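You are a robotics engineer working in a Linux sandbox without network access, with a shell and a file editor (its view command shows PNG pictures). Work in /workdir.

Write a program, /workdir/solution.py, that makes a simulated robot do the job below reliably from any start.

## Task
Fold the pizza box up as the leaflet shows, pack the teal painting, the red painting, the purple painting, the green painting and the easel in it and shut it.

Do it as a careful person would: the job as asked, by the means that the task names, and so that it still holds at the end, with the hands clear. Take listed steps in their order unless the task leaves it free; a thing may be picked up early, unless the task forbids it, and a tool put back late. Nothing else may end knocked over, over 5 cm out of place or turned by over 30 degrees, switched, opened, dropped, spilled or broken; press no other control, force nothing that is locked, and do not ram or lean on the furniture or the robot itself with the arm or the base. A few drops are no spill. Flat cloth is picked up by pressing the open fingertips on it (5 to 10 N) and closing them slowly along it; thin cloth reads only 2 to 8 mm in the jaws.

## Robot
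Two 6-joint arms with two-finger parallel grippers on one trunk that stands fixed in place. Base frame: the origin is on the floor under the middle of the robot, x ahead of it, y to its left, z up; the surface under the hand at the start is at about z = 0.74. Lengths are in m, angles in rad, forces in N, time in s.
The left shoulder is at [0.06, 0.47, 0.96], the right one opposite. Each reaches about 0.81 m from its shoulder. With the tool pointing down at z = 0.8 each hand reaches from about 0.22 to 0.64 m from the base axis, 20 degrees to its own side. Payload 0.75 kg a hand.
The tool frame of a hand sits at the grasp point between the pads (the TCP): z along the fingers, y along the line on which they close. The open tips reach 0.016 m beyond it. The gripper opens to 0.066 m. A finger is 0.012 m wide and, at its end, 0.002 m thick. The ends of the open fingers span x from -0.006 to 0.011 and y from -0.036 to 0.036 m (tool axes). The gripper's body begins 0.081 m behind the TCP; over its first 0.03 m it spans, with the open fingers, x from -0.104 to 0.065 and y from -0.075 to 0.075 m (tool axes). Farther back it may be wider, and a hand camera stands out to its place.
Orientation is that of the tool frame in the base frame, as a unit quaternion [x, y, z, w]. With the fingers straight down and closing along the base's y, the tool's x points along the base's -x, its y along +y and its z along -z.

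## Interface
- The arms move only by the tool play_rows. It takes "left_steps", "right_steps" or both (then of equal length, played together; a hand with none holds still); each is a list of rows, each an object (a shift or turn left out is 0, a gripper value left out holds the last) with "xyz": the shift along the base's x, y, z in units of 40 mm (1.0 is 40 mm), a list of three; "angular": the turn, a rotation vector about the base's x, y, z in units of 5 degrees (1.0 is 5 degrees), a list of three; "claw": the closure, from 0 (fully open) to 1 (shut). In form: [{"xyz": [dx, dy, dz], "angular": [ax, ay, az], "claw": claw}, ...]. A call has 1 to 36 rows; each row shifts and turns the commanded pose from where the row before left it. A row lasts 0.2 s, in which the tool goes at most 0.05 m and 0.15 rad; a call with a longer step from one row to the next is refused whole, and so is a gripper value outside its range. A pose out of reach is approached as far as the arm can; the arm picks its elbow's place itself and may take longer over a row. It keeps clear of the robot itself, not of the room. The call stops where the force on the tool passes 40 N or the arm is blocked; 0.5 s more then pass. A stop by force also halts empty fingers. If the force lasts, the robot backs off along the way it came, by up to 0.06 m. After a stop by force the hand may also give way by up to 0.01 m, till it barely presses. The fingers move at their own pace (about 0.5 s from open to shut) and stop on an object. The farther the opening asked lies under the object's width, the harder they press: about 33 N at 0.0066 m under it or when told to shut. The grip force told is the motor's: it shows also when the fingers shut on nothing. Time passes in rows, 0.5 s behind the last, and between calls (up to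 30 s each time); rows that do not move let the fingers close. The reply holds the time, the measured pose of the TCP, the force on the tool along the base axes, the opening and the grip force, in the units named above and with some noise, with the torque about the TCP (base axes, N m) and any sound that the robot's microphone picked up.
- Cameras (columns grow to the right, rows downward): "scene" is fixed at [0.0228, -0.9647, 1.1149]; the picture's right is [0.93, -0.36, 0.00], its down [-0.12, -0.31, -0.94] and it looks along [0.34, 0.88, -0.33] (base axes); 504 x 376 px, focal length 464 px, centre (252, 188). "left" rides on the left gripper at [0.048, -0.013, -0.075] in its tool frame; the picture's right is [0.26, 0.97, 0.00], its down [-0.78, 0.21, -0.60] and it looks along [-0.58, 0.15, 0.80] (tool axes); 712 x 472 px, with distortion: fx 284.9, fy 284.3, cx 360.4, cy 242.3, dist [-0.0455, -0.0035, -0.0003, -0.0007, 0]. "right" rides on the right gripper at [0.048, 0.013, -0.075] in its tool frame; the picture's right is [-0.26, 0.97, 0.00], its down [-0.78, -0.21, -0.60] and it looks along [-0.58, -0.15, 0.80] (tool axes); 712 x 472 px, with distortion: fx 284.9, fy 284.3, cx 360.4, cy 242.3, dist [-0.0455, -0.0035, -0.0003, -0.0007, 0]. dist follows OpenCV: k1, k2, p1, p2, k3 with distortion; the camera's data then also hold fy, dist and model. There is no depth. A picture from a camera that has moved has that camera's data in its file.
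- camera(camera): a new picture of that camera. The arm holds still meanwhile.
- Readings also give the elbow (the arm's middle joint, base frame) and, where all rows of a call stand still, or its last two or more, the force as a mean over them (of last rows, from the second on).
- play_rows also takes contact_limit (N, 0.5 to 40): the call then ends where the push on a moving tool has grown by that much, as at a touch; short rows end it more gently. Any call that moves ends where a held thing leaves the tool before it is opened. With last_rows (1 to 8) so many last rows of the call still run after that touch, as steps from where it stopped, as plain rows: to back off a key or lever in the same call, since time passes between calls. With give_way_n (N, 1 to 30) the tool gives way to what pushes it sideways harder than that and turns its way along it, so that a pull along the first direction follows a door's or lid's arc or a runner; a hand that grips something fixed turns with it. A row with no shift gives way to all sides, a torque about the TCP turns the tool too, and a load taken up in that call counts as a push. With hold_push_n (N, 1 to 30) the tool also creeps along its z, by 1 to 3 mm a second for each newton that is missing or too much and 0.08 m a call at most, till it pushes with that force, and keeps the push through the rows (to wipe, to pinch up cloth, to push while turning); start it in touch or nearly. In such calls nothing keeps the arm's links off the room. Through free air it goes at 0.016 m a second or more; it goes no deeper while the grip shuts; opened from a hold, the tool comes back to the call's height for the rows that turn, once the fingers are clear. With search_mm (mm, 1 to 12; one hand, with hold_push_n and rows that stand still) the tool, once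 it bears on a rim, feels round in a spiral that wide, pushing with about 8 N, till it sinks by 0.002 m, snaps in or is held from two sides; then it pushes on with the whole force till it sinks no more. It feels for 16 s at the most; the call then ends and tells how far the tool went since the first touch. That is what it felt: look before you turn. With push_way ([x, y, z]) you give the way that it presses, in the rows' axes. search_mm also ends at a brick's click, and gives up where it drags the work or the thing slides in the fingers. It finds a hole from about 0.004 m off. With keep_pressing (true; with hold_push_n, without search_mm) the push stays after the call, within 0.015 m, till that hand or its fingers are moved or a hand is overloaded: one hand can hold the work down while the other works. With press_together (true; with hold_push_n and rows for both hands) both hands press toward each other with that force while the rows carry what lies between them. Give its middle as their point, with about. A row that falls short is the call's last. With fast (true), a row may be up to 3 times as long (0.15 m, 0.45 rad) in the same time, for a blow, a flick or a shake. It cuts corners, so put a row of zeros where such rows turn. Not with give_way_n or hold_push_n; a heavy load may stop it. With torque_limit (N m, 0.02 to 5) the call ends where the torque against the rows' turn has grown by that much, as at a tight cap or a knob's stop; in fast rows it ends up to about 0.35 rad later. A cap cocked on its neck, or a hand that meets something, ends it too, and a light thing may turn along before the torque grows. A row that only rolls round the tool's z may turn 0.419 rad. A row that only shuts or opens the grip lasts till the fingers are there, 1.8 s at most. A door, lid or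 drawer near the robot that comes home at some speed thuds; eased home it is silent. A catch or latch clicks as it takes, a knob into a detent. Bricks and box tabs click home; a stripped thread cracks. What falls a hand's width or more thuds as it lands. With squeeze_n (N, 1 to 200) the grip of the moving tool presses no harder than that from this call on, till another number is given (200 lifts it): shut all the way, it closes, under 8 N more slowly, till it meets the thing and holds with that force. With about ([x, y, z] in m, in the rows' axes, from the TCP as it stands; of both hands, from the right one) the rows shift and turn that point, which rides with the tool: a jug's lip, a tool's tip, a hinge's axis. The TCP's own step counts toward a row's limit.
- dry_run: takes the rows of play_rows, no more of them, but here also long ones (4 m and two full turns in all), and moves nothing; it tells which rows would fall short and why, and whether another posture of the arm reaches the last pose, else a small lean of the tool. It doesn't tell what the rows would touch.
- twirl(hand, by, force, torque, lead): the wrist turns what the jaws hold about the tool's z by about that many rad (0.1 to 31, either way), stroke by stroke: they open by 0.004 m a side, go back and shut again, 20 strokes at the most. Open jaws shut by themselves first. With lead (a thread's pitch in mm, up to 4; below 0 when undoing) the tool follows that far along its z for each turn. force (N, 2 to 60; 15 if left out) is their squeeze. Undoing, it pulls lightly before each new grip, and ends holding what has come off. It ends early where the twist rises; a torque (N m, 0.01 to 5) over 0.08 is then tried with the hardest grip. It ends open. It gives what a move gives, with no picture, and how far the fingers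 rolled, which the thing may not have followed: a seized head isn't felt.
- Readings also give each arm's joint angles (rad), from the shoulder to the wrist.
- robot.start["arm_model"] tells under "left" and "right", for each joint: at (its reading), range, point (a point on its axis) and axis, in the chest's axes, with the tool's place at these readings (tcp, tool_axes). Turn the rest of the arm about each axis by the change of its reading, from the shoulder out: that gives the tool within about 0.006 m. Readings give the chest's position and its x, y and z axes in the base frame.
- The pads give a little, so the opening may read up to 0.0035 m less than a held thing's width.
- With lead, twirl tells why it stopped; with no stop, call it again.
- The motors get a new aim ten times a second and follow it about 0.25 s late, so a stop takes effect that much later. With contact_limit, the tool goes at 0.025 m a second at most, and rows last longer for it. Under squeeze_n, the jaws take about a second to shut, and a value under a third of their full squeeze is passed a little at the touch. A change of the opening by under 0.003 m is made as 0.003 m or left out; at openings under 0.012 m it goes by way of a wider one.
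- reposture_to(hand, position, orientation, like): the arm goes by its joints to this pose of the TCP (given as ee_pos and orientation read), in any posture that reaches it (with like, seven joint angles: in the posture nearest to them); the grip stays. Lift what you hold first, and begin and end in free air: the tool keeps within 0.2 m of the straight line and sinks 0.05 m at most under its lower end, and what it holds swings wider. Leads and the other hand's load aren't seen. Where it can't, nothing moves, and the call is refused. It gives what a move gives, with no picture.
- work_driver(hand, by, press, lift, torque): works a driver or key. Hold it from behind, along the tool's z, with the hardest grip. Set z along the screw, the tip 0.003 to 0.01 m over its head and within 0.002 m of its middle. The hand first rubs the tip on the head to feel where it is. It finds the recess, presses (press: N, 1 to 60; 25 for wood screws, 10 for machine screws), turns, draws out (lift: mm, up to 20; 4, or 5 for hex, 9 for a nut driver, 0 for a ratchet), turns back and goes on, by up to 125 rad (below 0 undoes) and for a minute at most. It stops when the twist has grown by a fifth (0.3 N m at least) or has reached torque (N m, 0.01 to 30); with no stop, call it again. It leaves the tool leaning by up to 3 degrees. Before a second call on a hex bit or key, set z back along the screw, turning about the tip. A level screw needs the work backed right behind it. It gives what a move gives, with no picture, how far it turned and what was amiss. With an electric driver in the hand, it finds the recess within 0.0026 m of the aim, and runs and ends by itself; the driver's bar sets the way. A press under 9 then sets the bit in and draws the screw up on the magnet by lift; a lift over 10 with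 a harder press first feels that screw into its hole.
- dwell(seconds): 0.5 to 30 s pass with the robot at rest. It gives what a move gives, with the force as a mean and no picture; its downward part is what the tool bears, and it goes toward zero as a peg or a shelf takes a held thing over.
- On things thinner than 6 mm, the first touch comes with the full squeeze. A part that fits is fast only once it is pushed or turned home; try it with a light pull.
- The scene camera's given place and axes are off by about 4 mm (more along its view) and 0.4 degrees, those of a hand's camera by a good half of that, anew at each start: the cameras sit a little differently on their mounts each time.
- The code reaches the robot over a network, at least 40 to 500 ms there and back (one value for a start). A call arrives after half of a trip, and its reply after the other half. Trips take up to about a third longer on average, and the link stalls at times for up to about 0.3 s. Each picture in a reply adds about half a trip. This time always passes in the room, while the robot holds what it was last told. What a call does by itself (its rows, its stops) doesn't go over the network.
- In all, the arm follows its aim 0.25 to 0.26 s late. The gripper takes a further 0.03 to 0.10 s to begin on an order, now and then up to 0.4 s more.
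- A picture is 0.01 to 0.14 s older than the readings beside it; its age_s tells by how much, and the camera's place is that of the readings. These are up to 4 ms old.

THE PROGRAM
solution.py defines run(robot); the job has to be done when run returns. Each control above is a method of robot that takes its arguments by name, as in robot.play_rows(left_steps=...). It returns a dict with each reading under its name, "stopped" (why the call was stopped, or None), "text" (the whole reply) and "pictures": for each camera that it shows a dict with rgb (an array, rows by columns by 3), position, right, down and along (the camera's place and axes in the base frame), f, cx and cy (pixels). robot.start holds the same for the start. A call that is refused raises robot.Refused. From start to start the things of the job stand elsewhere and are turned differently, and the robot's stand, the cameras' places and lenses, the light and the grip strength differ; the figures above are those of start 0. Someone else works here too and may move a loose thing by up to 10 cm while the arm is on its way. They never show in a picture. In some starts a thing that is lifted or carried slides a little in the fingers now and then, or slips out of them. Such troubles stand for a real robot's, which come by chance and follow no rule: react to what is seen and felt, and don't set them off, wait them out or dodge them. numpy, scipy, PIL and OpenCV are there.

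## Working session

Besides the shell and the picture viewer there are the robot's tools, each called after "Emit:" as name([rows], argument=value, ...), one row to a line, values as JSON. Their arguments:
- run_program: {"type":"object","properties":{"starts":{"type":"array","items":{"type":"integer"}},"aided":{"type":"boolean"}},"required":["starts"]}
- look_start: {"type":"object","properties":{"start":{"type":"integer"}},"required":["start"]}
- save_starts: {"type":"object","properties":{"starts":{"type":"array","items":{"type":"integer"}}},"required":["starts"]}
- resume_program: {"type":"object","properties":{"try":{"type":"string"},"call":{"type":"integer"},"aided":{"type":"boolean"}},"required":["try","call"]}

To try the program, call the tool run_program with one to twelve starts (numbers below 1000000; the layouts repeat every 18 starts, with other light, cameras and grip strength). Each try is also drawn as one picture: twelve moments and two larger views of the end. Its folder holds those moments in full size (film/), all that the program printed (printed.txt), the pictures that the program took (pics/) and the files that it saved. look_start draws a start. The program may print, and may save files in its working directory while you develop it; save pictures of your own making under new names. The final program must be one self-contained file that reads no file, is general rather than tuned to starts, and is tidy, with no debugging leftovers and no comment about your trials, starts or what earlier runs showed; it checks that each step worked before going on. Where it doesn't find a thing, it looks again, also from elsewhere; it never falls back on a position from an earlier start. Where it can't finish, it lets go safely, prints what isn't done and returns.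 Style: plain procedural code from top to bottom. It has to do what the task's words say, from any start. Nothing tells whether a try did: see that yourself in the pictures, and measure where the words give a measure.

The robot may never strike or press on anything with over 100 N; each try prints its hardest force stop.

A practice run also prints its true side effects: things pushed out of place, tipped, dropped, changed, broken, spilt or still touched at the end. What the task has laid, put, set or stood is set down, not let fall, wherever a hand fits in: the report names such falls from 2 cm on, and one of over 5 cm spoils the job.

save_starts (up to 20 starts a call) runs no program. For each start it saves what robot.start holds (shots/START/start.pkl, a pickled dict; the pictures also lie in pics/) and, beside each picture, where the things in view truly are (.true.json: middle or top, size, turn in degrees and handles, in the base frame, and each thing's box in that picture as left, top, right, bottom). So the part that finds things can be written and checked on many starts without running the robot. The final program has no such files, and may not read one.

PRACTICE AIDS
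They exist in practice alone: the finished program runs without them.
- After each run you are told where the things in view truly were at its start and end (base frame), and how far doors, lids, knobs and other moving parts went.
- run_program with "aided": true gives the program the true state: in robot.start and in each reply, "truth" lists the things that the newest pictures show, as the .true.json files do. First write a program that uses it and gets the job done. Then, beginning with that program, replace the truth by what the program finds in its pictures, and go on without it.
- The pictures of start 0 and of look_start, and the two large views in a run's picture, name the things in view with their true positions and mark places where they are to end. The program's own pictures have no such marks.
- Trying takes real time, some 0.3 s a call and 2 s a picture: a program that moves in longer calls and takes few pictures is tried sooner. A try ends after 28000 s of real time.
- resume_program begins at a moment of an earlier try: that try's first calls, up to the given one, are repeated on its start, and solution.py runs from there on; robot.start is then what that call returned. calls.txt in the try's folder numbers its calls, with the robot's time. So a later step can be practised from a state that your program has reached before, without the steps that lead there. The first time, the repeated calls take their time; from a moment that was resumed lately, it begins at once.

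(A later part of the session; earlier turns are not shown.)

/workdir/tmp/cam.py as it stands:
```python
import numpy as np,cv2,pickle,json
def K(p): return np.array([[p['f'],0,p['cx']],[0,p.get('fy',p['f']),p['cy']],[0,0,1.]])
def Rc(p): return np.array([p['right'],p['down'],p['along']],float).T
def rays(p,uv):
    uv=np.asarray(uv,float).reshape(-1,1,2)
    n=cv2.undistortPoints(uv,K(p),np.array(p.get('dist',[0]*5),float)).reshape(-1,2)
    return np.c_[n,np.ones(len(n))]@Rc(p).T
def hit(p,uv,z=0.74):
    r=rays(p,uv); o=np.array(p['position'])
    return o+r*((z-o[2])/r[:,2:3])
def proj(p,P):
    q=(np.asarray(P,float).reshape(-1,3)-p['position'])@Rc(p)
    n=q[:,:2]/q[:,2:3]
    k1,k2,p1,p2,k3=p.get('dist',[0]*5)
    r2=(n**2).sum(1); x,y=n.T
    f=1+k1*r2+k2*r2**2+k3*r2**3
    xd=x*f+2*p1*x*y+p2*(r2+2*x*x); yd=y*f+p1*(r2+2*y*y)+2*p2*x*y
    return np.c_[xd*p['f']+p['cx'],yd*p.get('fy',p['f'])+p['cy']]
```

```bash
cd /workdir && cat src/b_box.py src/c_survey.py
```

```text
# ---------------------------------------------------------------- the box

# Box frame: origin on the table under the middle of the floor, y toward the slotted front wall, z up.
# Each panel: parent, a point of its crease, the crease's axis, its outline in the flat blank (mm),
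# and which edges of the outline are cut. "far" is +x, "near" is -x.
CARD = 0.003


def make_panels():
    def whole(half):
        return half + [(-x, y) for x, y in half[::-1]]

    panels = {
        "floor": (None, (0, 0), (1, 0), whole([(96.5, -91.5), (96.5, 91.5)]), ()),
        "front": ("floor", (0, 91.5), (1, 0), whole([(98, 91.5), (98, 139.6)]), (0, 2)),
        "top": ("front", (0, 139.6), (1, 0), whole([(93.8, 139.6), (93.8, 146.3)]), (0, 2)),
        "inner": ("top", (0, 146.3), (1, 0), whole([(93.8, 146.3), (91.1, 192.6), (70, 192.6), (69, 195.6),
                                                    (36, 195.6), (35, 192.6)]), tuple(range(11))),
        "back": ("floor", (0, -91.5), (-1, 0), whole([(96.5, -139.6), (96.5, -91.5)]), (0, 2)),
        "lid": ("back", (0, -139.6), (-1, 0), whole([(93.3, -313.6), (93.3, -139.6)]), ()),
        "flap": ("lid", (0, -313.6), (-1, 0), whole([(76, -354.3), (87.8, -313.6)]), (0, 2, 3))}
    for sign, name in ((1, "far"), (-1, "near")):
        for part, parent, point, axis, outline, cut in (
                ("side", "floor", (96.5, 0), (0, -sign), [(96.5, -88.2), (144.7, -88.2), (144.7, 88.2), (96.5, 88.2)], (1,)),
                ("front ear", name + " side", (0, 88.2), (1, 0),
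                 [(99.1, 88.2), (142.8, 88.2), (142.8, 128.3), (132.9, 148.2), (99.1, 148.2)], (1, 2, 3, 4)),
                ("back ear", name + " side", (0, -88.2), (-1, 0),
                 [(99.4, -88.2), (142.9, -88.2), (142.9, -124.2), (133, -144), (99.4, -144)], (1, 2, 3, 4)),
                ("wing", "lid", (93.3, 0), (0, -sign), [(93.3, -306.9), (132.5, -291.7), (132.5, -190.3), (120, -166.9),
                                                        (110, -154.5), (101, -148.6), (93.3, -146.6)], (0, 1, 2, 3, 4, 5))):
            panels[name + " " + part] = (parent, (sign * point[0], point[1]), axis,
                                         [(sign * x, y) for x, y in outline], cut)
    made = {}
    for name, (parent, point, axis, outline, cut) in panels.items():
        outline = np.array(outline, float) / 1000
        along = np.roll(outline, -1, axis=0) - outline
        sense = np.sign(np.sum(outline[:, 0] * along[:, 1] - outline[:, 1] * along[:, 0]))
        outward = sense * np.c_[along[:, 1], -along[:, 0]] / np.linalg.norm(along, axis=1)[:, None]
        made[name] = SimpleNamespace(parent=parent, pivot=np.r_[mm(*point), CARD / 2], axis=np.r_[axis, 0.0],
                                     outline=outline, outward=outward, cut=cut)
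    return made


PANELS = make_panels()
CREASES = [name for name in PANELS if name != "floor"]


def box_frame(place):
    """Rotation and origin of the box frame for a place (x, y, yaw)."""
    return turn(EZ, place[2]), np.r_[place[:2], TABLE]


def panel_frames(place, folds):
    """For each panel the rotation and shift that take flat-blank points to the base frame (folds in degrees)."""
    frames = {"floor": box_frame(place)}
    for name in CREASES:
        panel = PANELS[name]
        rot, shift = frames[panel.parent]
        folded = rot @ deg(panel.axis, folds[name])
        frames[name] = folded, shift + (rot - folded) @ panel.pivot
    return frames


def edge_samples(name, edges, spacing):
    """Points along edges of a panel's outline, and the outward direction at each."""
    panel, points, outward = PANELS[name], [np.zeros((0, 2))], [np.zeros((0, 2))]
    for index in edges:
        a, b = panel.outline[index], panel.outline[(index + 1) % len(panel.outline)]
        count = int(np.linalg.norm(b - a) / spacing)
        if count >= 2:
            points.append(a + (np.arange(count)[:, None] + 1) / (count + 1) * (b - a))
            outward.append(np.tile(panel.outward[index], (count, 1)))
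    return np.vstack(points), np.vstack(outward)


def blank_outline():
    """Samples of the flat blank's outer outline (the narrow slits left out)."""
    parts = [edge_samples(name, panel.cut[:-1] if "ear" in name else panel.cut, 0.004)
             for name, panel in PANELS.items() if name not in ("front", "top", "back")]
    return np.vstack([part[0] for part in parts]), np.vstack([part[1] for part in parts])


# ---------------------------------------------------------------- pictures

def project(view, points, rot=None, pos=None):
    """Pixels of base-frame points, and whether each lies within the lens's field."""
    local = (points - (view.pos if pos is None else pos)) @ (view.rot if rot is None else rot)
    depth = np.maximum(local[..., 2], 1e-4)
    x, y = local[..., 0] / depth, local[..., 1] / depth
    k1, k2, p1, p2, k3 = view.dist
    r2 = np.minimum(x * x + y * y, 3.6)
    gain = 1 + r2 * (k1 + r2 * (k2 + r2 * k3))
    u = (x * gain + 2 * p1 * x * y + p2 * (r2 + 2 * x * x)) * view.lens[0, 0] + view.lens[0, 2]
    v = (y * gain + p1 * (r2 + 2 * y * y) + 2 * p2 * x * y) * view.lens[1, 1] + view.lens[1, 2]
    height, width = view.rgb.shape[:2]
    seen = (local[..., 2] > 0.01) & (r2 < 3.5) & (u > 0) & (v > 0) & (u < width - 1) & (v < height - 1)
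    return np.stack([u, v], axis=-1), seen


def sample(image, pixels, outside=np.nan):
    return map_coordinates(image, [pixels[..., 1], pixels[..., 0]], order=1, cval=outside)


def camera_pose(arm, view, flaw):
    """Where a hand's camera truly was, for given flaws of the arm."""
    pos, rot = chain(arm, view.q + joint_error(flaw, view.torques))[:2]
    return rot @ from_vec(flaw[11:14]) @ view.mount[0], pos + rot @ (view.mount[1] + flaw[8:11])


def make_view(job, camera, picture):
    rgb = np.asarray(picture["rgb"])[..., :3]
    smooth = cv2.GaussianBlur(rgb.astype(np.float32), (0, 0), 0.7)
    total = smooth.sum(axis=2)
    view = SimpleNamespace(
        camera=camera, rgb=rgb, smooth=smooth, light=total / 3, warmth=(smooth[..., 0] - smooth[..., 2]) / (total + 30),
        lens=np.array([[picture["f"], 0, picture["cx"]], [0, picture.get("fy", picture["f"]), picture["cy"]], [0, 0, 1]]),
        dist=np.array(picture.get("dist", [0] * 5), float), pos=np.array(picture["position"], float),
        rot=nearest_rotation(np.array([picture["right"], picture["down"], picture["along"]], float).T))
    black = (view.light < 75) & (view.warmth < 0.06)
    view.hidden = cv2.dilate(cv2.morphologyEx(black.astype(np.uint8), cv2.MORPH_OPEN, np.ones((5, 5))),
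                             np.ones((5, 5))).astype(np.float32)
    if camera in job.arms:
        arm = job.arms[camera]
        view.q, view.torques = arm.q.copy(), weight_torques(arm, arm.q)
        view.mount = arm.read[1].T @ view.rot, arm.read[1].T @ (view.pos - arm.read[0])
        view.rot, view.pos = camera_pose(arm, view, arm.flaw)
    return view


def look(job, camera):
    return make_view(job, camera, job.robot.camera(camera=camera)["pictures"][camera])


def top_down(view, image, xs, ys, height):
    """An image resampled on a level plane: rows along the base's x, columns along its y."""
    grid = np.stack([*np.meshgrid(xs, ys, indexing="ij"), np.full((len(xs), len(ys)), height)], axis=-1)
    pixels, seen = project(view, grid)
    pixels = pixels.astype(np.float32)
    seen &= cv2.remap(view.hidden, pixels[..., 0], pixels[..., 1], cv2.INTER_LINEAR) < 0.5
    return cv2.remap(image, pixels[..., 0], pixels[..., 1], cv2.INTER_LINEAR), seen


def search_blank(views):
    """Coarse place of the flat blank: its shape is matched against the brown areas on the table."""
    cell = 0.006
    xs, ys = np.arange(-0.25, 1.05, cell), np.arange(-1.1, 0.75, cell)
    votes = np.zeros((len(xs), len(ys)), np.float32)
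    for view in views:
        warmth, seen = top_down(view, view.warmth, xs, ys, TABLE)
        seen &= np.hypot(*np.meshgrid(xs - view.pos[0], ys - view.pos[1], indexing="ij")) < 0.55
        if seen.sum() > 500:
            low, high = np.percentile(warmth[seen], [10, 90])
            votes += seen * np.clip((warmth - (low + high) / 2) / 0.03, -1, 1)
    votes, best = np.clip(votes, -1, 1), (-np.inf, None)
    for yaw in np.radians(np.arange(-180, 180, 5)):
        shape = np.zeros((141, 141), np.uint8)
        for panel in PANELS.values():
            corners = panel.outline @ turn(EZ, yaw)[:2, :2].T / cell + 70
            cv2.fillPoly(shape, [np.round(corners[:, ::-1]).astype(np.int32)], 1)
        template = 2.0 * shape - cv2.dilate(shape, np.ones((11, 11)))
        score = cv2.matchTemplate(votes, template.astype(np.float32), cv2.TM_CCORR)
        row, column = np.unravel_index(score.argmax(), score.shape)
        if score.max() > best[0]:
            best = score.max(), np.array([xs[row + 70], ys[column + 70], yaw])
    return best[1]


def find_edges(view, pixels, normals, reach):
    """Along each normal, the offset of the strongest step from card to table, and whether there is one."""
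    offsets = np.arange(-reach - 2, reach + 2.01, 0.5)
    line = pixels[:, None] + offsets[None, :, None] * normals[:, None]
    profile = np.where(sample(view.hidden, line, 1) > 0, np.nan, sample(view.warmth, line))
    drop, offsets = np.nan_to_num(profile[:, :-4] - profile[:, 4:]), offsets[2:-2]
    peak = np.clip((drop * (1 - 0.3 * np.abs(offsets) / reach)).argmax(axis=1), 1, len(offsets) - 2)
    before, at, after = (drop[np.arange(len(peak)), peak + shift] for shift in (-1, 0, 1))
    fine = 0.5 * np.clip(0.5 * (before - after) / np.minimum(before - 2 * at + after, -1e-9), -1, 1)
    return offsets[peak] + fine, (at > 0.025) & (before > 0) & (after > 0)


def edge_normals(view, points, along, outward, rot=None, pos=None):
    """Pixels of edge points, unit normals of the edges in the picture (outward), and which are in view."""
    pixels, seen = project(view, points, rot, pos)
    tangent = project(view, points + 0.001 * along, rot, pos)[0] - pixels
    normals = np.c_[tangent[:, 1], -tangent[:, 0]] / (np.linalg.norm(tangent, axis=1)[:, None] + 1e-9)
    facing = ((project(view, points + 0.001 * outward, rot, pos)[0] - pixels) * normals).sum(axis=1)
    return pixels, normals * np.where(facing < 0, -1, 1)[:, None], seen


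def register_blank(view, place, reaches, nudge=(0, 0, 0)):
    """Fits the camera's pose to the flat blank's outline; returns the matched edges and their share."""
    flat, flat_out = blank_outline()
    box_rot, box_pos = box_frame(place)
    outward = np.c_[flat_out, np.zeros(len(flat))] @ box_rot.T
    rot, pos = from_vec(nudge) @ view.rot, view.pos
    for reach in reaches:
        facing = ((pos - box_pos - np.c_[flat, np.zeros(len(flat))] @ box_rot.T) * outward).sum(axis=1) > 0
        local = np.c_[flat, np.where(facing, 0, CARD)]
        points = local @ box_rot.T + box_pos
        pixels, normals, seen = edge_normals(view, points, np.cross(EZ, outward), outward, rot, pos)
        seen &= sample(view.hidden, pixels, 1) == 0
        offsets, found = find_edges(view, pixels, normals, reach)
        found &= seen
        target = (pixels + offsets[:, None] * normals)[found]

        def misses(x):
            r, p = from_vec(x[:3]) @ rot, pos + x[3:]
            edges = ((project(view, points[found], r, p)[0] - target) * normals[found]).sum(axis=1)
            return np.r_[edges, (p - view.pos) * reach / 0.06, to_vec(r @ view.rot.T) * reach / 0.3]

        fit = least_squares(misses, np.zeros(6), loss="cauchy", f_scale=reach / 4, x_scale=[1, 1, 1, 0.3, 0.3, 0.3],
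                            max_nfev=12)
        rot, pos = from_vec(fit.x[:3]) @ rot, pos + fit.x[3:]
    good = np.abs(fit.fun[:-6]) < 1.0
    return SimpleNamespace(view=view, local=local[found][good], target=target[good], normals=normals[found][good],
                           count=good.sum(), share=good.sum() / max(seen.sum(), 1))


def match_blank(view, place, sure):
    """register_blank from several first guesses; None if the outline is not there."""
    best = register_blank(view, place, (12, 8, 5, 3) if sure else (40, 30, 20, 12, 8, 5, 3))
    for nudge in np.vstack([np.zeros(3), 0.07 * np.eye(3), -0.07 * np.eye(3)]):
        if best.share > 0.75:
            break
        other = register_blank(view, place, (40, 30, 20, 12, 8, 5, 3), nudge)
        best = other if other.count > best.count else best
    return best if best.share > 0.55 and best.count > 50 else None


def fit_flaws(job):
    """Joint zeros, flex and camera mounts of both arms, and the blank's places, from all matched outlines."""
    arms = [job.arms[hand] for hand in HANDS]
    first = np.r_[arms[0].flaw, arms[1].flaw, np.ravel(job.places)]

    def misses(x):
        flaws, rows = dict(zip(HANDS, x[:28].reshape(2, 14))), []
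        for index, match in job.matches:
            view, (box_rot, box_pos) = match.view, box_frame(x[28:].reshape(-1, 3)[index])
            rot, pos = camera_pose(job.arms[view.camera], view, flaws[view.camera])
            pixels = project(view, match.local @ box_rot.T + box_pos, rot, pos)[0]
            rows.append(((pixels - match.target) * match.normals).sum(axis=1) * np.sqrt(12 / match.count))
        return np.concatenate(rows + [(flaw - FLAW_GUESS) / FLAW_SPREAD for flaw in flaws.values()]
                              + [(x[28:] - first[28:]) / 0.1])

    x = least_squares(misses, first, x_scale=np.r_[FLAW_SPREAD, FLAW_SPREAD, [0.01] * (len(first) - 28)], max_nfev=10).x
    arms[0].flaw, arms[1].flaw = x[:14], x[14:28]
    job.places = list(x[28:].reshape(-1, 3))
    job.place = job.places[-1]


# ---------------------------------------------------------------- finding the blank, calibrating

def make_job(robot):
    job = SimpleNamespace(robot=robot, reply=robot.start, arms={hand: make_arm(robot.start, hand) for hand in HANDS},
                          folds=dict.fromkeys(CREASES, 0.0), matches=[], places=[], place=None)
    return job


def in_box(job, *coordinates):
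    """Base-frame point for box coordinates in mm."""
    rot, origin = box_frame(job.place)
    return origin + rot @ mm(*coordinates)


def viewpoint(target, distance, heading, pitch, opening=0.0, roll=0.0):
    """A pose whose camera sees the target above the fingertips. The tool is turned by heading about the
    vertical; at pitch 0 it points down, above 0 it points toward where the camera looks."""
    rot = deg(EZ, heading) @ deg(EY, -pitch) @ deg(EX, roll) @ DOWN
    return pose(target - rot @ (distance * unit([-0.3, 0, 0.95]) + [0.048, 0, -0.075]), rot, opening)


def park(job, hand):
    side = 1 if hand == "left" else -1
    swing(job, hand, pose([0.33, side * 0.42, 1.02], DOWN))


def calibrate_from(job, hand, point):
    """Takes one picture of the flat blank for the calibration."""
    if reachable(job.arms[hand], point) is None:
        return False
    swing(job, hand, point)
    match = match_blank(look(job, hand), job.place, sure=sum(m.view.camera == hand for _, m in job.matches) >= 3)
    if match:
        job.matches.append((len(job.places) - 1, match))
        fit_flaws(job)
    return match is not None


def survey(job):
    """Finds the blank, and with it as the pattern finds how the right arm's readings are off."""
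    park(job, "left")
    views = []
    for x, y in ((0.36, -0.28), (0.36, -0.12), (0.36, -0.45), (0.44, -0.28)):
        swing(job, "right", pose([x, y, 1.0], deg(EY, 12) @ DOWN, 0.0))
        views.append(look(job, "right"))
        job.place = search_blank(views)
        match = match_blank(views[-1], job.place, sure=False)
        if match and match.count > 150:
            break
    else:
        raise Failed("the flat box was not found")
    job.places, job.matches = [job.place], [(0, match)]
    fit_flaws(job)
    good = 0
    for x, y, distance, heading, pitch, roll in (
            (0, -40, 0.30, 60, 0, 0), (0, 60, 0.24, 100, 15, 0), (0, 100, 0.22, 40, 10, 20), (0, 80, 0.22, 0, 25, 0),
            (0, 20, 0.24, -20, -15, -20), (0, -120, 0.24, -80, 10, 0), (0, -220, 0.22, -120, -10, 0),
            (0, -200, 0.24, -30, 10, 20), (0, 0, 0.26, 150, -15, 0)):
        good += calibrate_from(job, "right", viewpoint(in_box(job, x, y, 0), distance, heading, pitch, roll=roll))
    if good < 4:
        raise Failed("the flat box could not be measured")
```

```bash
cd /workdir && cat src/e_fold.py src/dev.py dev/x7.py
```

```text
# ---------------------------------------------------------------- folding

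TIP_X = 0.004       # the middle of a fingertip along the tool's x


def crease_frame(job, name, along):
    """At a point of a crease (along: mm in the flat blank): the point on the card's inner face, the direction
    out toward the panel as if it were not folded, and the parent's inner normal."""
    panel = PANELS[name]
    rot, shift = panel_frames(job.place, job.folds)[panel.parent]
    point = panel.pivot + np.abs(panel.axis) * along / 1000 + [0, 0, CARD / 2]
    return rot @ point + shift, rot @ np.cross(EZ, panel.axis), rot[:, 2]


def across(out, up, lean, sign, pitch=0.0):
    """Tool rotation with the jaws closing along out (the tool's y times sign), the hand leaning inward by lean
    and along the crease by pitch."""
    rot = np.column_stack([np.cross(sign * out, -up), sign * out, -up])
    return deg(np.cross(out, up), lean) @ rot @ deg(EY, pitch)


def by_finger(point, rot, finger, opening, force=np.zeros(3)):
    """The pose that puts the inner edge of a fingertip (finger: +1 or -1 along the tool's y) at a point,
    where it pushes with a force."""
    lever = rot @ [TIP_X, finger * opening / 2, TIP]
    return pose(point - lever, rot, opening, np.r_[force, np.cross(lever, force)])


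# ---------------------------------------------------------------- dev helpers
import pickle, base64, time
np.set_printoptions(suppress=True, precision=1, linewidth=220)
NAMES = {"front wall": "front", "wall top": "top", "inner wall": "inner", "back wall": "back", "lid": "lid", "lid flap": "flap"}
for _a, _b in (("left", "far"), ("right", "near")):
    for _c, _d in (("side", "side"), ("front ear", "front ear"), ("back ear", "back ear"), ("lid wing", "wing")):
        NAMES[_a + " " + _c] = _b + " " + _d
DEV = SimpleNamespace(calls=0, log=[], truth={}, fresh={}, views=[], job=None)

def note_truth(reply):
    if "truth" in reply:
        DEV.fresh = {t["name"]: t for t in reply["truth"]}
        DEV.truth.update(DEV.fresh)

def true_place():
    b = DEV.truth["pizza box"]
    return np.r_[b["centre"][:2], np.radians(b["yaw"] % 360 - 180)]

def true_folds():
    return {NAMES[n[10:]]: t["now"] for n, t in DEV.fresh.items() if "now" in t}

def tstr():
    if "pizza box" not in DEV.truth: return ""
    b = DEV.truth["pizza box"]
    sh = lambda n: "".join(w[0] for w in n.split()) if " " in n else n
    return "box %.0f %.0f %.0f yaw %.0f tilt %s | " % (*(np.array(b["centre"]) * 1e3), b["yaw"] % 360 - 180, b["tilt"]) + " ".join("%s=%.0f" % (sh(n), v) for n, v in sorted(true_folds().items()) if abs(v) > 0.5)

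def wrap(robot):
    def mk(name):
        def call(**kw):
            r = getattr(robot, name)(**kw)
            DEV.calls += 1
            note_truth(r)
            if r.get("stopped"): print("  STOP", DEV.calls, r["stopped"][:150])
            for line in r["text"].split("\n"):
                if "sound" in line or "hear" in line or "short" in line: print("  TXT", DEV.calls, line[:200])
            DEV.log.append((DEV.calls, name, {k: v for k, v in r.items() if k not in ("pictures", "text", "truth")},
                            {h: (a.command, a.side.copy(), a.lag.copy()) for h, a in DEV.job.arms.items()} if DEV.job else None))
            return r
        return call
    note_truth(robot.start)
    return SimpleNamespace(start=robot.start, Refused=robot.Refused, **{n: mk(n) for n in ("play_rows", "camera", "dwell", "dry_run", "reposture_to")})

def checkpoint(job, name):
    d = {k: v for k, v in vars(job).items() if k not in ("robot", "reply", "matches")}
    pickle.dump((d, DEV.calls, DEV.truth), open("ck_%s.pkl" % name, "wb"))
    print("CHECKPOINT", name, "call", DEV.calls, "t %.0f" % job.reply["time_s"], tstr())

def restore(robot):
    d, DEV.calls, tr = pickle.loads(base64.b64decode(CK))
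    DEV.truth = {**tr, **DEV.truth}
    job = SimpleNamespace(**d, robot=robot, matches=[])
    if "left_ee_pos" in robot.start: take_reply(job, robot.start)
    DEV.job = job
    for a in job.arms.values():
        if not hasattr(a, "aim"): a.aim = a.anchor = None
    return job

DEV.cks = {}
def auto_ck(job):
    DEV.cks[DEV.calls] = pickle.dumps(({k: v for k, v in vars(job).items() if k not in ("robot", "reply", "matches", "views")}, DEV.calls, DEV.truth))
_play = play
def play(job, *a, **k):
    DEV.job = job
    r = _play(job, *a, **k); auto_ck(job)
    return r

def dump():
    pickle.dump(DEV.cks, open("cks.pkl", "wb"))
    pickle.dump(DEV.log, open("log.pkl", "wb"))
    pickle.dump(DEV.views, open("views.pkl", "wb"))

def tipbox(job, hand):
    p, r = true_pose(job.arms[hand]); R, t = box_frame(job.place)
    return R.T @ (p + TIP * r[:, 2] - t) * 1e3

def say(job, tag, hand="right"):
    a = job.arms[hand]
    print(DEV.calls, tag, "tip", tipbox(job, hand), "op %.1f" % (a.opening * 1e3), "F", box_frame(job.place)[0].T @ a.force, tstr())

_look = look
def look(job, camera):
    v = _look(job, camera); auto_ck(job)
    DEV.views.append(dict(call=DEV.calls, camera=camera, rgb=v.rgb, lens=v.lens, dist=v.dist, pos=v.pos, rot=v.rot, truth=dict(DEV.truth), fresh=list(DEV.fresh),
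                          place=getattr(job, "place", None), folds=dict(getattr(job, "folds", {})), hands={h: (*true_pose(a), a.opening) for h, a in job.arms.items()}))
    return v

def relocate_flat(job, h, target=(0,0,0)):
    v = look(job, h); m = match_blank(v, job.place, sure=True)
    def f(x):
        R, t = box_frame(x); return ((project(v, m.local @ R.T + t)[0] - m.target) * m.normals).sum(axis=1)
    job.place = least_squares(f, job.place, x_scale=[1, 1, 5]).x
def leanof(job,h,out,up):
    r=true_pose(job.arms[h])[1]; return np.degrees(np.arctan2(r[:,2]@out,-r[:,2]@up))
def tips(job,h):
    p, r = true_pose(job.arms[h]); R, t = box_frame(job.place); o=job.arms[h].opening
    return [R.T @ (p + r@[TIP_X,s*o/2,TIP] - t) * 1e3 for s in (-1,1)]
def say2(job,tag,h='right'):
    a=job.arms[h]; t=tips(job,h)
    print(DEV.calls, tag, t[0], t[1], "op %.1f gf %.1f" % (a.opening * 1e3, job.reply[h+'_finger_force']), "F", box_frame(job.place)[0].T @ a.force, tstr().replace('tilt 0 ',''))

def run(robot):
    try: experiment(restore(wrap(robot)) if CK else make_job(wrap(robot)))
    except Failed as e: print("FAILED", e)
    finally: dump()

def corner(width,inset,th):
    t=np.radians(th); return np.array([width*np.cos(t)+0.0015*np.sin(t)+inset,width*np.sin(t)-0.0015*np.cos(t)-0.0015])
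def jaw_at(width,inset,th,lam):
    l=np.radians(lam); v=corner(width,inset,th)
    return v@[np.cos(l),np.sin(l)]-max(v@[-np.sin(l),np.cos(l)],0)*0.087
def trial(job,h,name,sign,width,F,inset,sq,l0,along=0):
    arm=job.arms[h]; print('--',name,F,inset,sq,l0)
    c,out,up=crease_frame(job,name,along)
    swing(job,h,by_finger(c+0.1*up,across(out,up,0,sign),-sign,0.066)); relocate_flat(job,h)
    c,out,up=crease_frame(job,name,along)
    A=c-inset*out
    at=lambda l,op,f,z=0: by_finger(A+z*up,across(out,up,l,sign),-sign,op,-f*up)
    op=min(width+inset+0.004,0.066)
    move(job,h,at(l0,op,0,0.008)); settle(job,h,at(l0,op,0,0.008))
    move(job,h,at(l0,op,0),at(l0,op,F),step=0.004,free=False); say2(job,'down')
    def shut(P):
        for q in P: q.opening=0
        return P
    def release(l,th):
        op=arm.opening; o2=min(0.066,jaw_at(width,inset,0.66*(th-11)-4,0)+0.004)
        move(job,h,at(l,op,4),at(l*0.7,o2,4),at(0,o2,4),start=at(l,op,F),step=0.006,free=False); say2(job,'rest')
    play(job,{h:shut([at(l0,op-0.003,F)]*3)},free=False,squeeze_n=sq); say2(job,'squeeze')
    op=arm.opening; A=true_pose(arm)[0]+true_pose(arm)[1]@[TIP_X,-sign*op/2,TIP]; inset=(c-A)@out
    play(job,{h:shut([at(k,op,F) for k in np.linspace(l0,36,12)[1:]])},free=False); say2(job,'lean')
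    release(36,45)
    F=14
    th=true_folds()[name]; op=jaw_at(width,inset,th,0)
    move(job,h,at(0,op+0.002,F),step=0.004,free=False,squeeze_n=12)
    goal=110; l=30; P=[]
    for k in np.linspace(0,1,20):
        lk=l*min(1,k*2.5); P.append(at(lk,max(jaw_at(width,inset,th+k*(goal-th),lk),0.0),F))
    for i in range(0,20,5): play(job,{h:P[i:i+5]},free=False); say2(job,'goal %d op %.1f'%(th+(goal-th)*(i+4)/19,P[i+4].opening*1e3))
    release(l,goal)
    th=true_folds()[name]; op=jaw_at(width,inset,th,0)
    move(job,h,at(0,op+0.003,F),step=0.004,free=False)
    for s in (1,2,3,4,6):
        play(job,{h:shut([at(0,max(arm.opening-0.004,0),F)]*6)},free=False,squeeze_n=s); say2(job,'squeeze %g'%s)
    release(0,goal)
    # large inset
    move(job,h,at(0,0.066,0,0.005),step=0.006)
    for inset,l1,l2,o2 in ((0.033,30,50,0.024),(0.045,38,50,0.026),(0.05,40,50,0.024)):
        A=c-inset*out
        move(job,h,at(l1,0.066,0,0.005),step=0.008)
        move(job,h,at(l1,0.066,0),at(l1,0.066,F),step=0.004,free=False,squeeze_n=14); say2(job,'down')
        for k in (0.33,0.66,1): move(job,h,at(l1+k*(l2-l1),0.066+k*(o2-0.066),F),step=0.003,free=False); say2(job,'over')
        move(job,h,at(l2,o2,5),at(l1,0.066,4),at(l1,0.066,0,0.005),step=0.004); say2(job,'rest')
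    move(job,h,at(20,0.066,0,0.1))
def experiment(job):
    h='right'
    trial(job,h,'near side',1,0.0482,18,0.012,12,-2.7)
    swing(job,h,viewpoint(in_box(job,-60,0,0),0.25,60,10)); look(job,h)
```

View /workdir/start0/pics/000_scene.png

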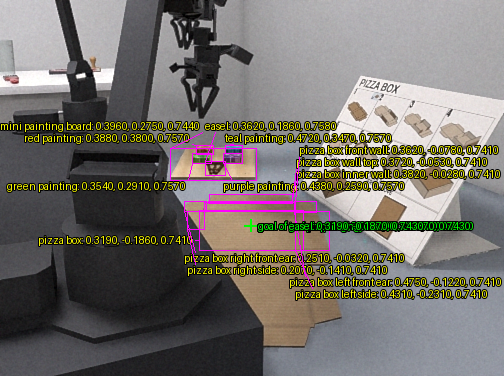

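```bash
cd /workdir && ls tmp pics start0 start0/pics runs/018_start5 runs/018_start5/film shots/0 shots/0/pics; cat runs/018_start5/printed.txt | cut -c1-200 | head -80; cat shots/0/pics/000_scene.true.json | python3 -m json.tool | head -150
```

```text
pics:

runs/018_start5:
calls.txt
film
film.png
log.pkl
pics
printed.txt
solution.py
views.pkl

runs/018_start5/film:
00_46s.png
01_52s.png
02_58s.png
03_80s.png
04_96s.png
05_101s.png
06_116s.png
07_124s.png
08_132s.png
09_180s.png
10_196s.png
11_199s.png

shots/0:
pics
start.pkl

shots/0/pics:
000_left.json
000_left.png
000_left.true.json
000_right.json
000_right.png
000_right.true.json
000_scene.json
000_scene.png
000_scene.true.json

start0:
pics

start0/pics:
000_left.json
000_left.png
000_right.json
000_right.png
000_scene.json
000_scene.png

tmp:
a.png
b.png
ba.pkl
ba.py
calib.pkl
calib.py
cam.py
kfit.py
lag.py
lag2.py
lag3.py
layouts.py
m_left_0.png
m_left_1.png
m_right_0.png
m_right_1.png
m_scene_0.png
m_scene_1.png
mont.py
port.py
rect.py
stiff.py
-- near side 18 0.012 12 -2.7
27 down [-83.8  -1.4   3.1] [-149.2   -1.1    0.2] op 65.4 gf 0.1 F [-0.9  0.  26.2] box 465 -241 741 yaw 4 | 
28 squeeze [-87.4  -1.4   2.7] [-145.4   -1.3    0.4] op 58.0 gf 9.8 F [-3.7 -1.8 25.6] box 463 -241 741 yaw 5 | 
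29 lean [-86.8  -1.2   3.1] [-133.5   -1.3   31.3] op 54.6 gf 9.6 F [-10.2  -5.7  29.1] box 464 -241 741 yaw 5 | ns=41
30 hold [-87.8  -1.    3. ] [-133.5   -1.2   31.1] op 53.6 gf 9.9 F [-7.9 -4.5 30.9] box 464 -241 741 yaw 5 | ns=40
31 rest [-87.4  -0.4   3. ] [-149.7   -0.3    3.3] op 62.3 gf 0.0 F [ 5.8  3.3 -0.1] box 466 -240 741 yaw 4 | ns=20
33 squeeze [-89.4  -1.1   2.8] [-140.6   -1.4    2.8] op 51.2 gf 9.6 F [-3.2 -0.7 19.7] box 465 -240 741 yaw 4 | ns=20
34 lean 36 [-88.6  -0.6   3.5] [-126.9   -1.    30.5] op 46.8 gf 5.2 F [-11.9  -5.6  25.9] box 465 -240 741 yaw 4 | ns=61
35 hold [-88.1  -0.4   3.4] [-126.3   -0.8   30.5] op 46.8 gf 5.6 F [-8.7 -4.4 25.6] box 465 -240 741 yaw 4 | ns=61
36 rest [-86.7  -0.5   2.8] [-142.8   -0.6    3. ] op 56.1 gf 0.5 F [ 6.4  5.2 -1. ] box 470 -240 741 yaw 4 | ns=33
plan op 0.01021686407850673
38 goal 100 [-88.8  -1.1   3.1] [-99.9  -1.1   6.1] op 11.5 gf 0.0 F [-8.6 -4.1 25.5] box 469 -240 741 yaw 4 | ns=90
39 hold [-88.   -0.8   2.8] [-97.   -0.8   5.3] op 9.3 gf 0.0 F [-7.5 -2.8 23.7] box 470 -240 741 yaw 4 | ns=93
40 rest [-86.2  -1.9   3. ] [-115.3   -1.8    3.2] op 29.1 gf 0.1 F [6.2 3.6 0.9] box 474 -240 741 yaw 4 | ns=54
plan op 0.009552602635118548
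42 goal 110 [-87.6  -2.3   2.9] [-95.2  -2.3   6.4] op 8.4 gf 0.0 F [-10.8  -5.   26.6] box 472 -240 741 yaw 4 | ns=102
43 hold [-87.3  -2.2   2.9] [-95.   -2.2   6.4] op 8.4 gf 0.2 F [-10.5  -5.   26.2] box 472 -240 741 yaw 4 | ns=102
44 rest [-85.7  -1.8   2.9] [-106.5   -1.7    2.9] op 20.8 gf 1.4 F [7.7 4.1 0.2] box 475 -239 741 yaw 4 | ns=61
plan op 0.009552602635118548
46 goal 110 [-87.1  -2.9   3.2] [-94.2  -2.9   6.3] op 7.7 gf 0.0 F [-11.5  -6.3  25.1] box 472 -240 741 yaw 4 | ns=102
47 hold [-86.3  -2.5   3. ] [-93.3  -2.5   6.2] op 7.7 gf 0.1 F [-6.5 -3.2 25.4] box 473 -239 741 yaw 5 | ns=102
48 rest [-85.7  -2.4   3. ] [-106.8   -2.4    3. ] op 21.1 gf 0.7 F [ 7.9  3.  -1.8] box 475 -239 741 yaw 4 | ns=61
50 wait [-86.2  -1.6 102.3] [-137.4   -1.4  102.3] op 51.2 gf 0.1 F [ 2.3  0.7 -5.2] box 475 -239 742 yaw 4 | ns=60
51 wait [-86.2  -1.6 102.3] [-137.4   -1.4  102.3] op 51.2 gf 0.1 F [ 2.3  0.7 -5.2] box 475 -239 742 yaw 4 | ns=60
{
    "time_s": 0.0,
    "things": [
        {
            "name": "pizza box",
            "centre": [
                0.319,
                -0.186,
                0.741
            ],
            "size": [
                0.193,
                0.183,
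                0.003
            ],
            "yaw": 158.0,
            "tilt": 0,
            "foot_top_z": [
                0.74,
                0.743
            ],
            "box": [
                199,
                210,
                303,
                250
            ]
        },
        {
            "name": "teal painting",
            "centre": [
                0.472,
                0.347,
                0.757
            ],
            "size": [
                0.05,
                0.05,
                0.016
            ],
            "yaw": 159.0,
            "tilt": 0,
            "foot_top_z": [
                0.749,
                0.765
            ],
            "box": [
                225,
                145,
                242,
                153
            ]
        },
        {
            "name": "pizza box inside",
            "top": [
                0.319,
                -0.187,
                0.743
            ],
            "size": [
                0.166,
                0.146
            ],
            "yaw": 158.0
        },
        {
            "name": "red painting",
            "centre": [
                0.388,
                0.38,
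                0.757
            ],
            "size": [
                0.05,
                0.05,
                0.016
            ],
            "yaw": 160.0,
            "tilt": 0,
            "foot_top_z": [
                0.749,
                0.765
            ],
            "box": [
                196,
                145,
                213,
                154
            ]
        },
        {
            "name": "purple painting",
            "centre": [
                0.438,
                0.259,
                0.757
            ],
            "size": [
                0.05,
                0.05,
                0.016
            ],
            "yaw": 157.0,
            "tilt": 0,
            "foot_top_z": [
                0.749,
                0.765
            ],
            "box": [
                223,
                153,
                242,
                163
            ]
        },
        {
            "name": "green painting",
            "centre": [
                0.354,
                0.291,
                0.757
            ],
            "size": [
                0.05,
                0.05,
                0.016
            ],
            "yaw": 161.0,
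            "tilt": 0,
            "foot_top_z": [
                0.749,
                0.765
            ],
            "box": [
                192,
                153,
                211,
                163
            ]
        },
        {
            "name": "easel",
            "centre": [
                0.362,
                0.186,
                0.758
            ],
            "size": [
                0.052,
```

```bash
cd /workdir && ls runs/002_start0 runs/002_start0/pics runs/003_start1/pics runs/003_start16/pics; cat tmp/rect.py; cat tmp/layouts.py; cat tmp/mont.py
```

```text
runs/002_start0:
calls.txt
film
film.png
log.pkl
pics
printed.txt
solution.py

runs/002_start0/pics:
000_left.json
000_left.png
000_right.json
000_right.png
000_scene.json
000_scene.png
002_right.json
002_right.png
004_right.json
004_right.png
007_right.json
007_right.png
009_right.json
009_right.png
011_right.json
011_right.png
014_right.json
014_right.png
016_right.json
016_right.png
020_right.json
020_right.png
022_right.json
022_right.png
025_right.json
025_right.png
027_right.json
027_right.png
030_right.json
030_right.png
031_scene.json
031_scene.png

runs/003_start1/pics:
000_left.json
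000_left.png
000_right.json
000_right.png
000_scene.json
000_scene.png
004_right.json
004_right.png
011_right.json
011_right.png
013_right.json
013_right.png
016_right.json
016_right.png
018_right.json
018_right.png
025_right.json
025_right.png
028_right.json
028_right.png
030_right.json
030_right.png
032_right.json
032_right.png
039_right.json
039_right.png
042_right.json
042_right.png
044_right.json
044_right.png
046_right.json
046_right.png
053_right.json
053_right.png
056_right.json
056_right.png
058_right.json
058_right.png
060_right.json
060_right.png
068_right.json
068_right.png
070_right.json
070_right.png
072_right.json
072_right.png
075_right.json
075_right.png
082_right.json
082_right.png
084_right.json
084_right.png
087_right.json
087_right.png
089_right.json
089_right.png
096_right.json
096_right.png
099_right.json
099_right.png
101_right.json
101_right.png
103_right.json
103_right.png
110_right.json
110_right.png
114_left.json
114_left.png
117_left.json
117_left.png
119_left.json
119_left.png
121_left.json
121_left.png
124_left.json
124_left.png
126_left.json
126_left.png
128_left.json
128_left.png
130_left.json
130_left.png
133_left.json
133_left.png
135_left.json
135_left.png
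137_left.json
137_left.png
139_left.json
139_left.png
140_scene.json
140_scene.png

runs/003_start16/pics:
000_left.json
000_left.png
000_right.json
000_right.png
000_scene.json
000_scene.png
004_right.json
004_right.png
011_right.json
011_right.png
014_right.json
014_right.png
016_right.json
016_right.png
019_right.json
019_right.png
026_right.json
026_right.png
028_right.json
028_right.png
030_right.json
030_right.png
033_right.json
033_right.png
040_right.json
040_right.png
042_right.json
042_right.png
045_right.json
045_right.png
047_right.json
047_right.png
054_right.json
054_right.png
057_right.json
057_right.png
059_right.json
059_right.png
062_right.json
062_right.png
069_right.json
069_right.png
071_right.json
071_right.png
073_right.json
073_right.png
076_right.json
076_right.png
083_right.json
083_right.png
085_right.json
085_right.png
088_right.json
088_right.png
090_right.json
090_right.png
098_right.json
098_right.png
100_right.json
100_right.png
102_right.json
102_right.png
105_right.json
105_right.png
112_right.json
112_right.png
116_left.json
116_left.png
118_left.json
118_left.png
120_left.json
120_left.png
123_left.json
123_left.png
125_left.json
125_left.png
127_left.json
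127_left.png
130_left.json
130_left.png
132_left.json
132_left.png
134_left.json
134_left.png
136_left.json
136_left.png
139_left.json
139_left.png
141_left.json
141_left.png
142_scene.json
142_scene.png
import sys; sys.path.insert(0,'tmp')
from cam import *
from PIL import Image
from scipy.optimize import least_squares
from scipy.spatial.transform import Rotation as Rot
np.set_printoptions(suppress=True,precision=4,linewidth=200)
d=pickle.load(open('shots/6/start.pkl','rb')); p=dict(d['pictures']['right'])
T=[t for t in json.load(open('shots/6/pics/000_right.true.json'))['things'] if t['name']=='pizza box'][0]
y=np.radians(T['yaw']-180); Rb=Rot.from_euler('z',y).as_matrix(); c=np.array(T['centre']); c[2]=0.74
W=lambda P:(np.asarray(P)/1000)@Rb.T+c
pts=np.array([[-96.5,91.5,3],[96.5,91.5,3],[-96.5,-91.5,3],[96.5,-91.5,3],[-93.3,-139.6,3],[93.3,-139.6,3]])
uv=(np.array([[1367,233],[1299,778],[764,172],[848,738],[600,172],[712,718]])+0.5)/3.6-0.5
def mk(x):
    q=dict(p); R=Rot.from_rotvec(x[:3]).as_matrix()@Rc(p); q['right'],q['down'],q['along']=R.T; q['position']=p['position']+x[3:]; return q
s=least_squares(lambda x:(proj(mk(x),W(pts))-uv).ravel(),np.zeros(6))
print(np.degrees(s.x[:3]),s.x[3:],s.fun)
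q=mk(s.x)
S=3
Y,X=np.meshgrid(np.arange(-370,210,1/S),np.arange(-160,160,1/S))
m=proj(q,W(np.c_[X.ravel(),Y.ravel(),0*X.ravel()+3])).reshape(*X.shape,2).astype(np.float32)
o=cv2.remap(p['rgb'],m[...,0],m[...,1],cv2.INTER_CUBIC)
for yy in range(-350,201,50):
    cv2.line(o,((yy+370)*S,0),((yy+370)*S,2000),(0,0,255),1); cv2.putText(o,str(yy),((yy+370)*S,15),0,0.5,(255,0,0))
for xx in range(-150,151,50):
    cv2.line(o,(0,(xx+160)*S),(3000,(xx+160)*S),(0,0,255),1); cv2.putText(o,str(xx),(0,(xx+160)*S),0,0.5,(255,0,0))
Image.fromarray(o).save('tmp/a.png')
import sys,pickle,json,glob
sys.path.insert(0,'/workdir')
from solution import *
def load(s):
    T={}
    for f in sorted(glob.glob('shots/%d/pics/*.true.json'%s)):
        for t in json.load(open(f))['things']: T[t['name']]=t
    return T
if __name__=='__main__':
  tiles=[]
  for s in range(18):
    T=load(s); im=np.full((230,380,3),255,np.uint8); sc=280
    P=lambda p:(int(150-p[1]*sc),int(228-p[0]*sc))
    def poly(pts,c,fill=False):
        a=np.array([P(p) for p in pts],np.int32)
        cv2.fillPoly(im,[a],c) if fill else cv2.polylines(im,[a],True,c)
    for y in (0.47,-0.47):
        for r in (0.6,0.7): cv2.circle(im,P((0.06,y)),int(r*sc),(200,200,200))
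    cv2.line(im,P((0.2,0.5)),P((0.2,-0.8)),(220,220,255)); cv2.line(im,P((0,0)),P((0.8,0)),(220,220,255))
    if 'pizza box' in T:
        b=T['pizza box']; pl=np.r_[b['centre'][:2],np.radians(b['yaw']%360-180)]; R,t=box_frame(pl)
        for p in PANELS.values(): poly(p.outline@R[:2,:2].T+t[:2],(30,90,160))
    for n,t in T.items():
        if 'pizza' in n or 'size' not in t: continue
        R=deg(EZ,t['yaw'])[:2,:2]; c=np.array(t.get('centre',t.get('top')))[:2]
        poly(np.array([[1,1],[1,-1],[-1,-1],[-1,1]])*np.array(t['size'][:2])/2@R.T+c,(0,0,0) if 'leaf' in n else (0,150,0) if 'board' in n else (200,0,0))
    cv2.putText(im,str(s),(5,15),0,0.5,(0,0,0)); cv2.rectangle(im,(0,0),(379,229),(0,0,0)); tiles.append(im)
    print(s,[ (n,t.get('centre'),t.get('yaw'),t.get('size')) for n,t in T.items() if n in('box leaflet',) or 'board' in n], set(T)-{n for n in T if 'pizza' in n or 'painting' in n or 'easel' in n or 'leaflet' in n})
  cv2.imwrite('tmp/a.png',np.vstack([np.hstack(tiles[i:i+3]) for i in range(0,18,3)]))
import pickle,numpy as np,cv2
from PIL import Image
for cam,cols in(('scene',4),('right',3),('left',3)):
  for part,rng in enumerate((range(0,9),range(9,18))):
    ims=[]
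    for s in rng:
        d=pickle.load(open(f'shots/{s}/start.pkl','rb'))
        im=np.array(d['pictures'][cam]['rgb']).copy()
        cv2.putText(im,str(s),(5,25),0,0.9,(255,0,0),2)
        ims.append(im)
    M=np.vstack([np.hstack(ims[i*3:i*3+3]) for i in range(3)])
    Image.fromarray(M).save(f'tmp/m_{cam}_{part}.png')
```

```bash
cd /workdir && python3 tmp/layouts.py >/dev/null 2>&1; cp tmp/a.png tmp/layouts.png; python3 - <<'E'
import cv2,glob,numpy as np
fs=sorted(glob.glob('runs/002_start0/pics/0[0-3]*_right.png'))[1:]
ims=[cv2.resize(cv2.imread(f),None,fx=0.5,fy=0.5,interpolation=cv2.INTER_AREA) for f in fs]
for im,f in zip(ims,fs): cv2.putText(im,f[-13:-10],(5,20),0,0.6,(0,0,255))
cv2.imwrite('tmp/b.png',np.vstack([np.hstack(ims[i:i+4]) for i in range(0,12,4)]))
E
```

```text
(no output)
```

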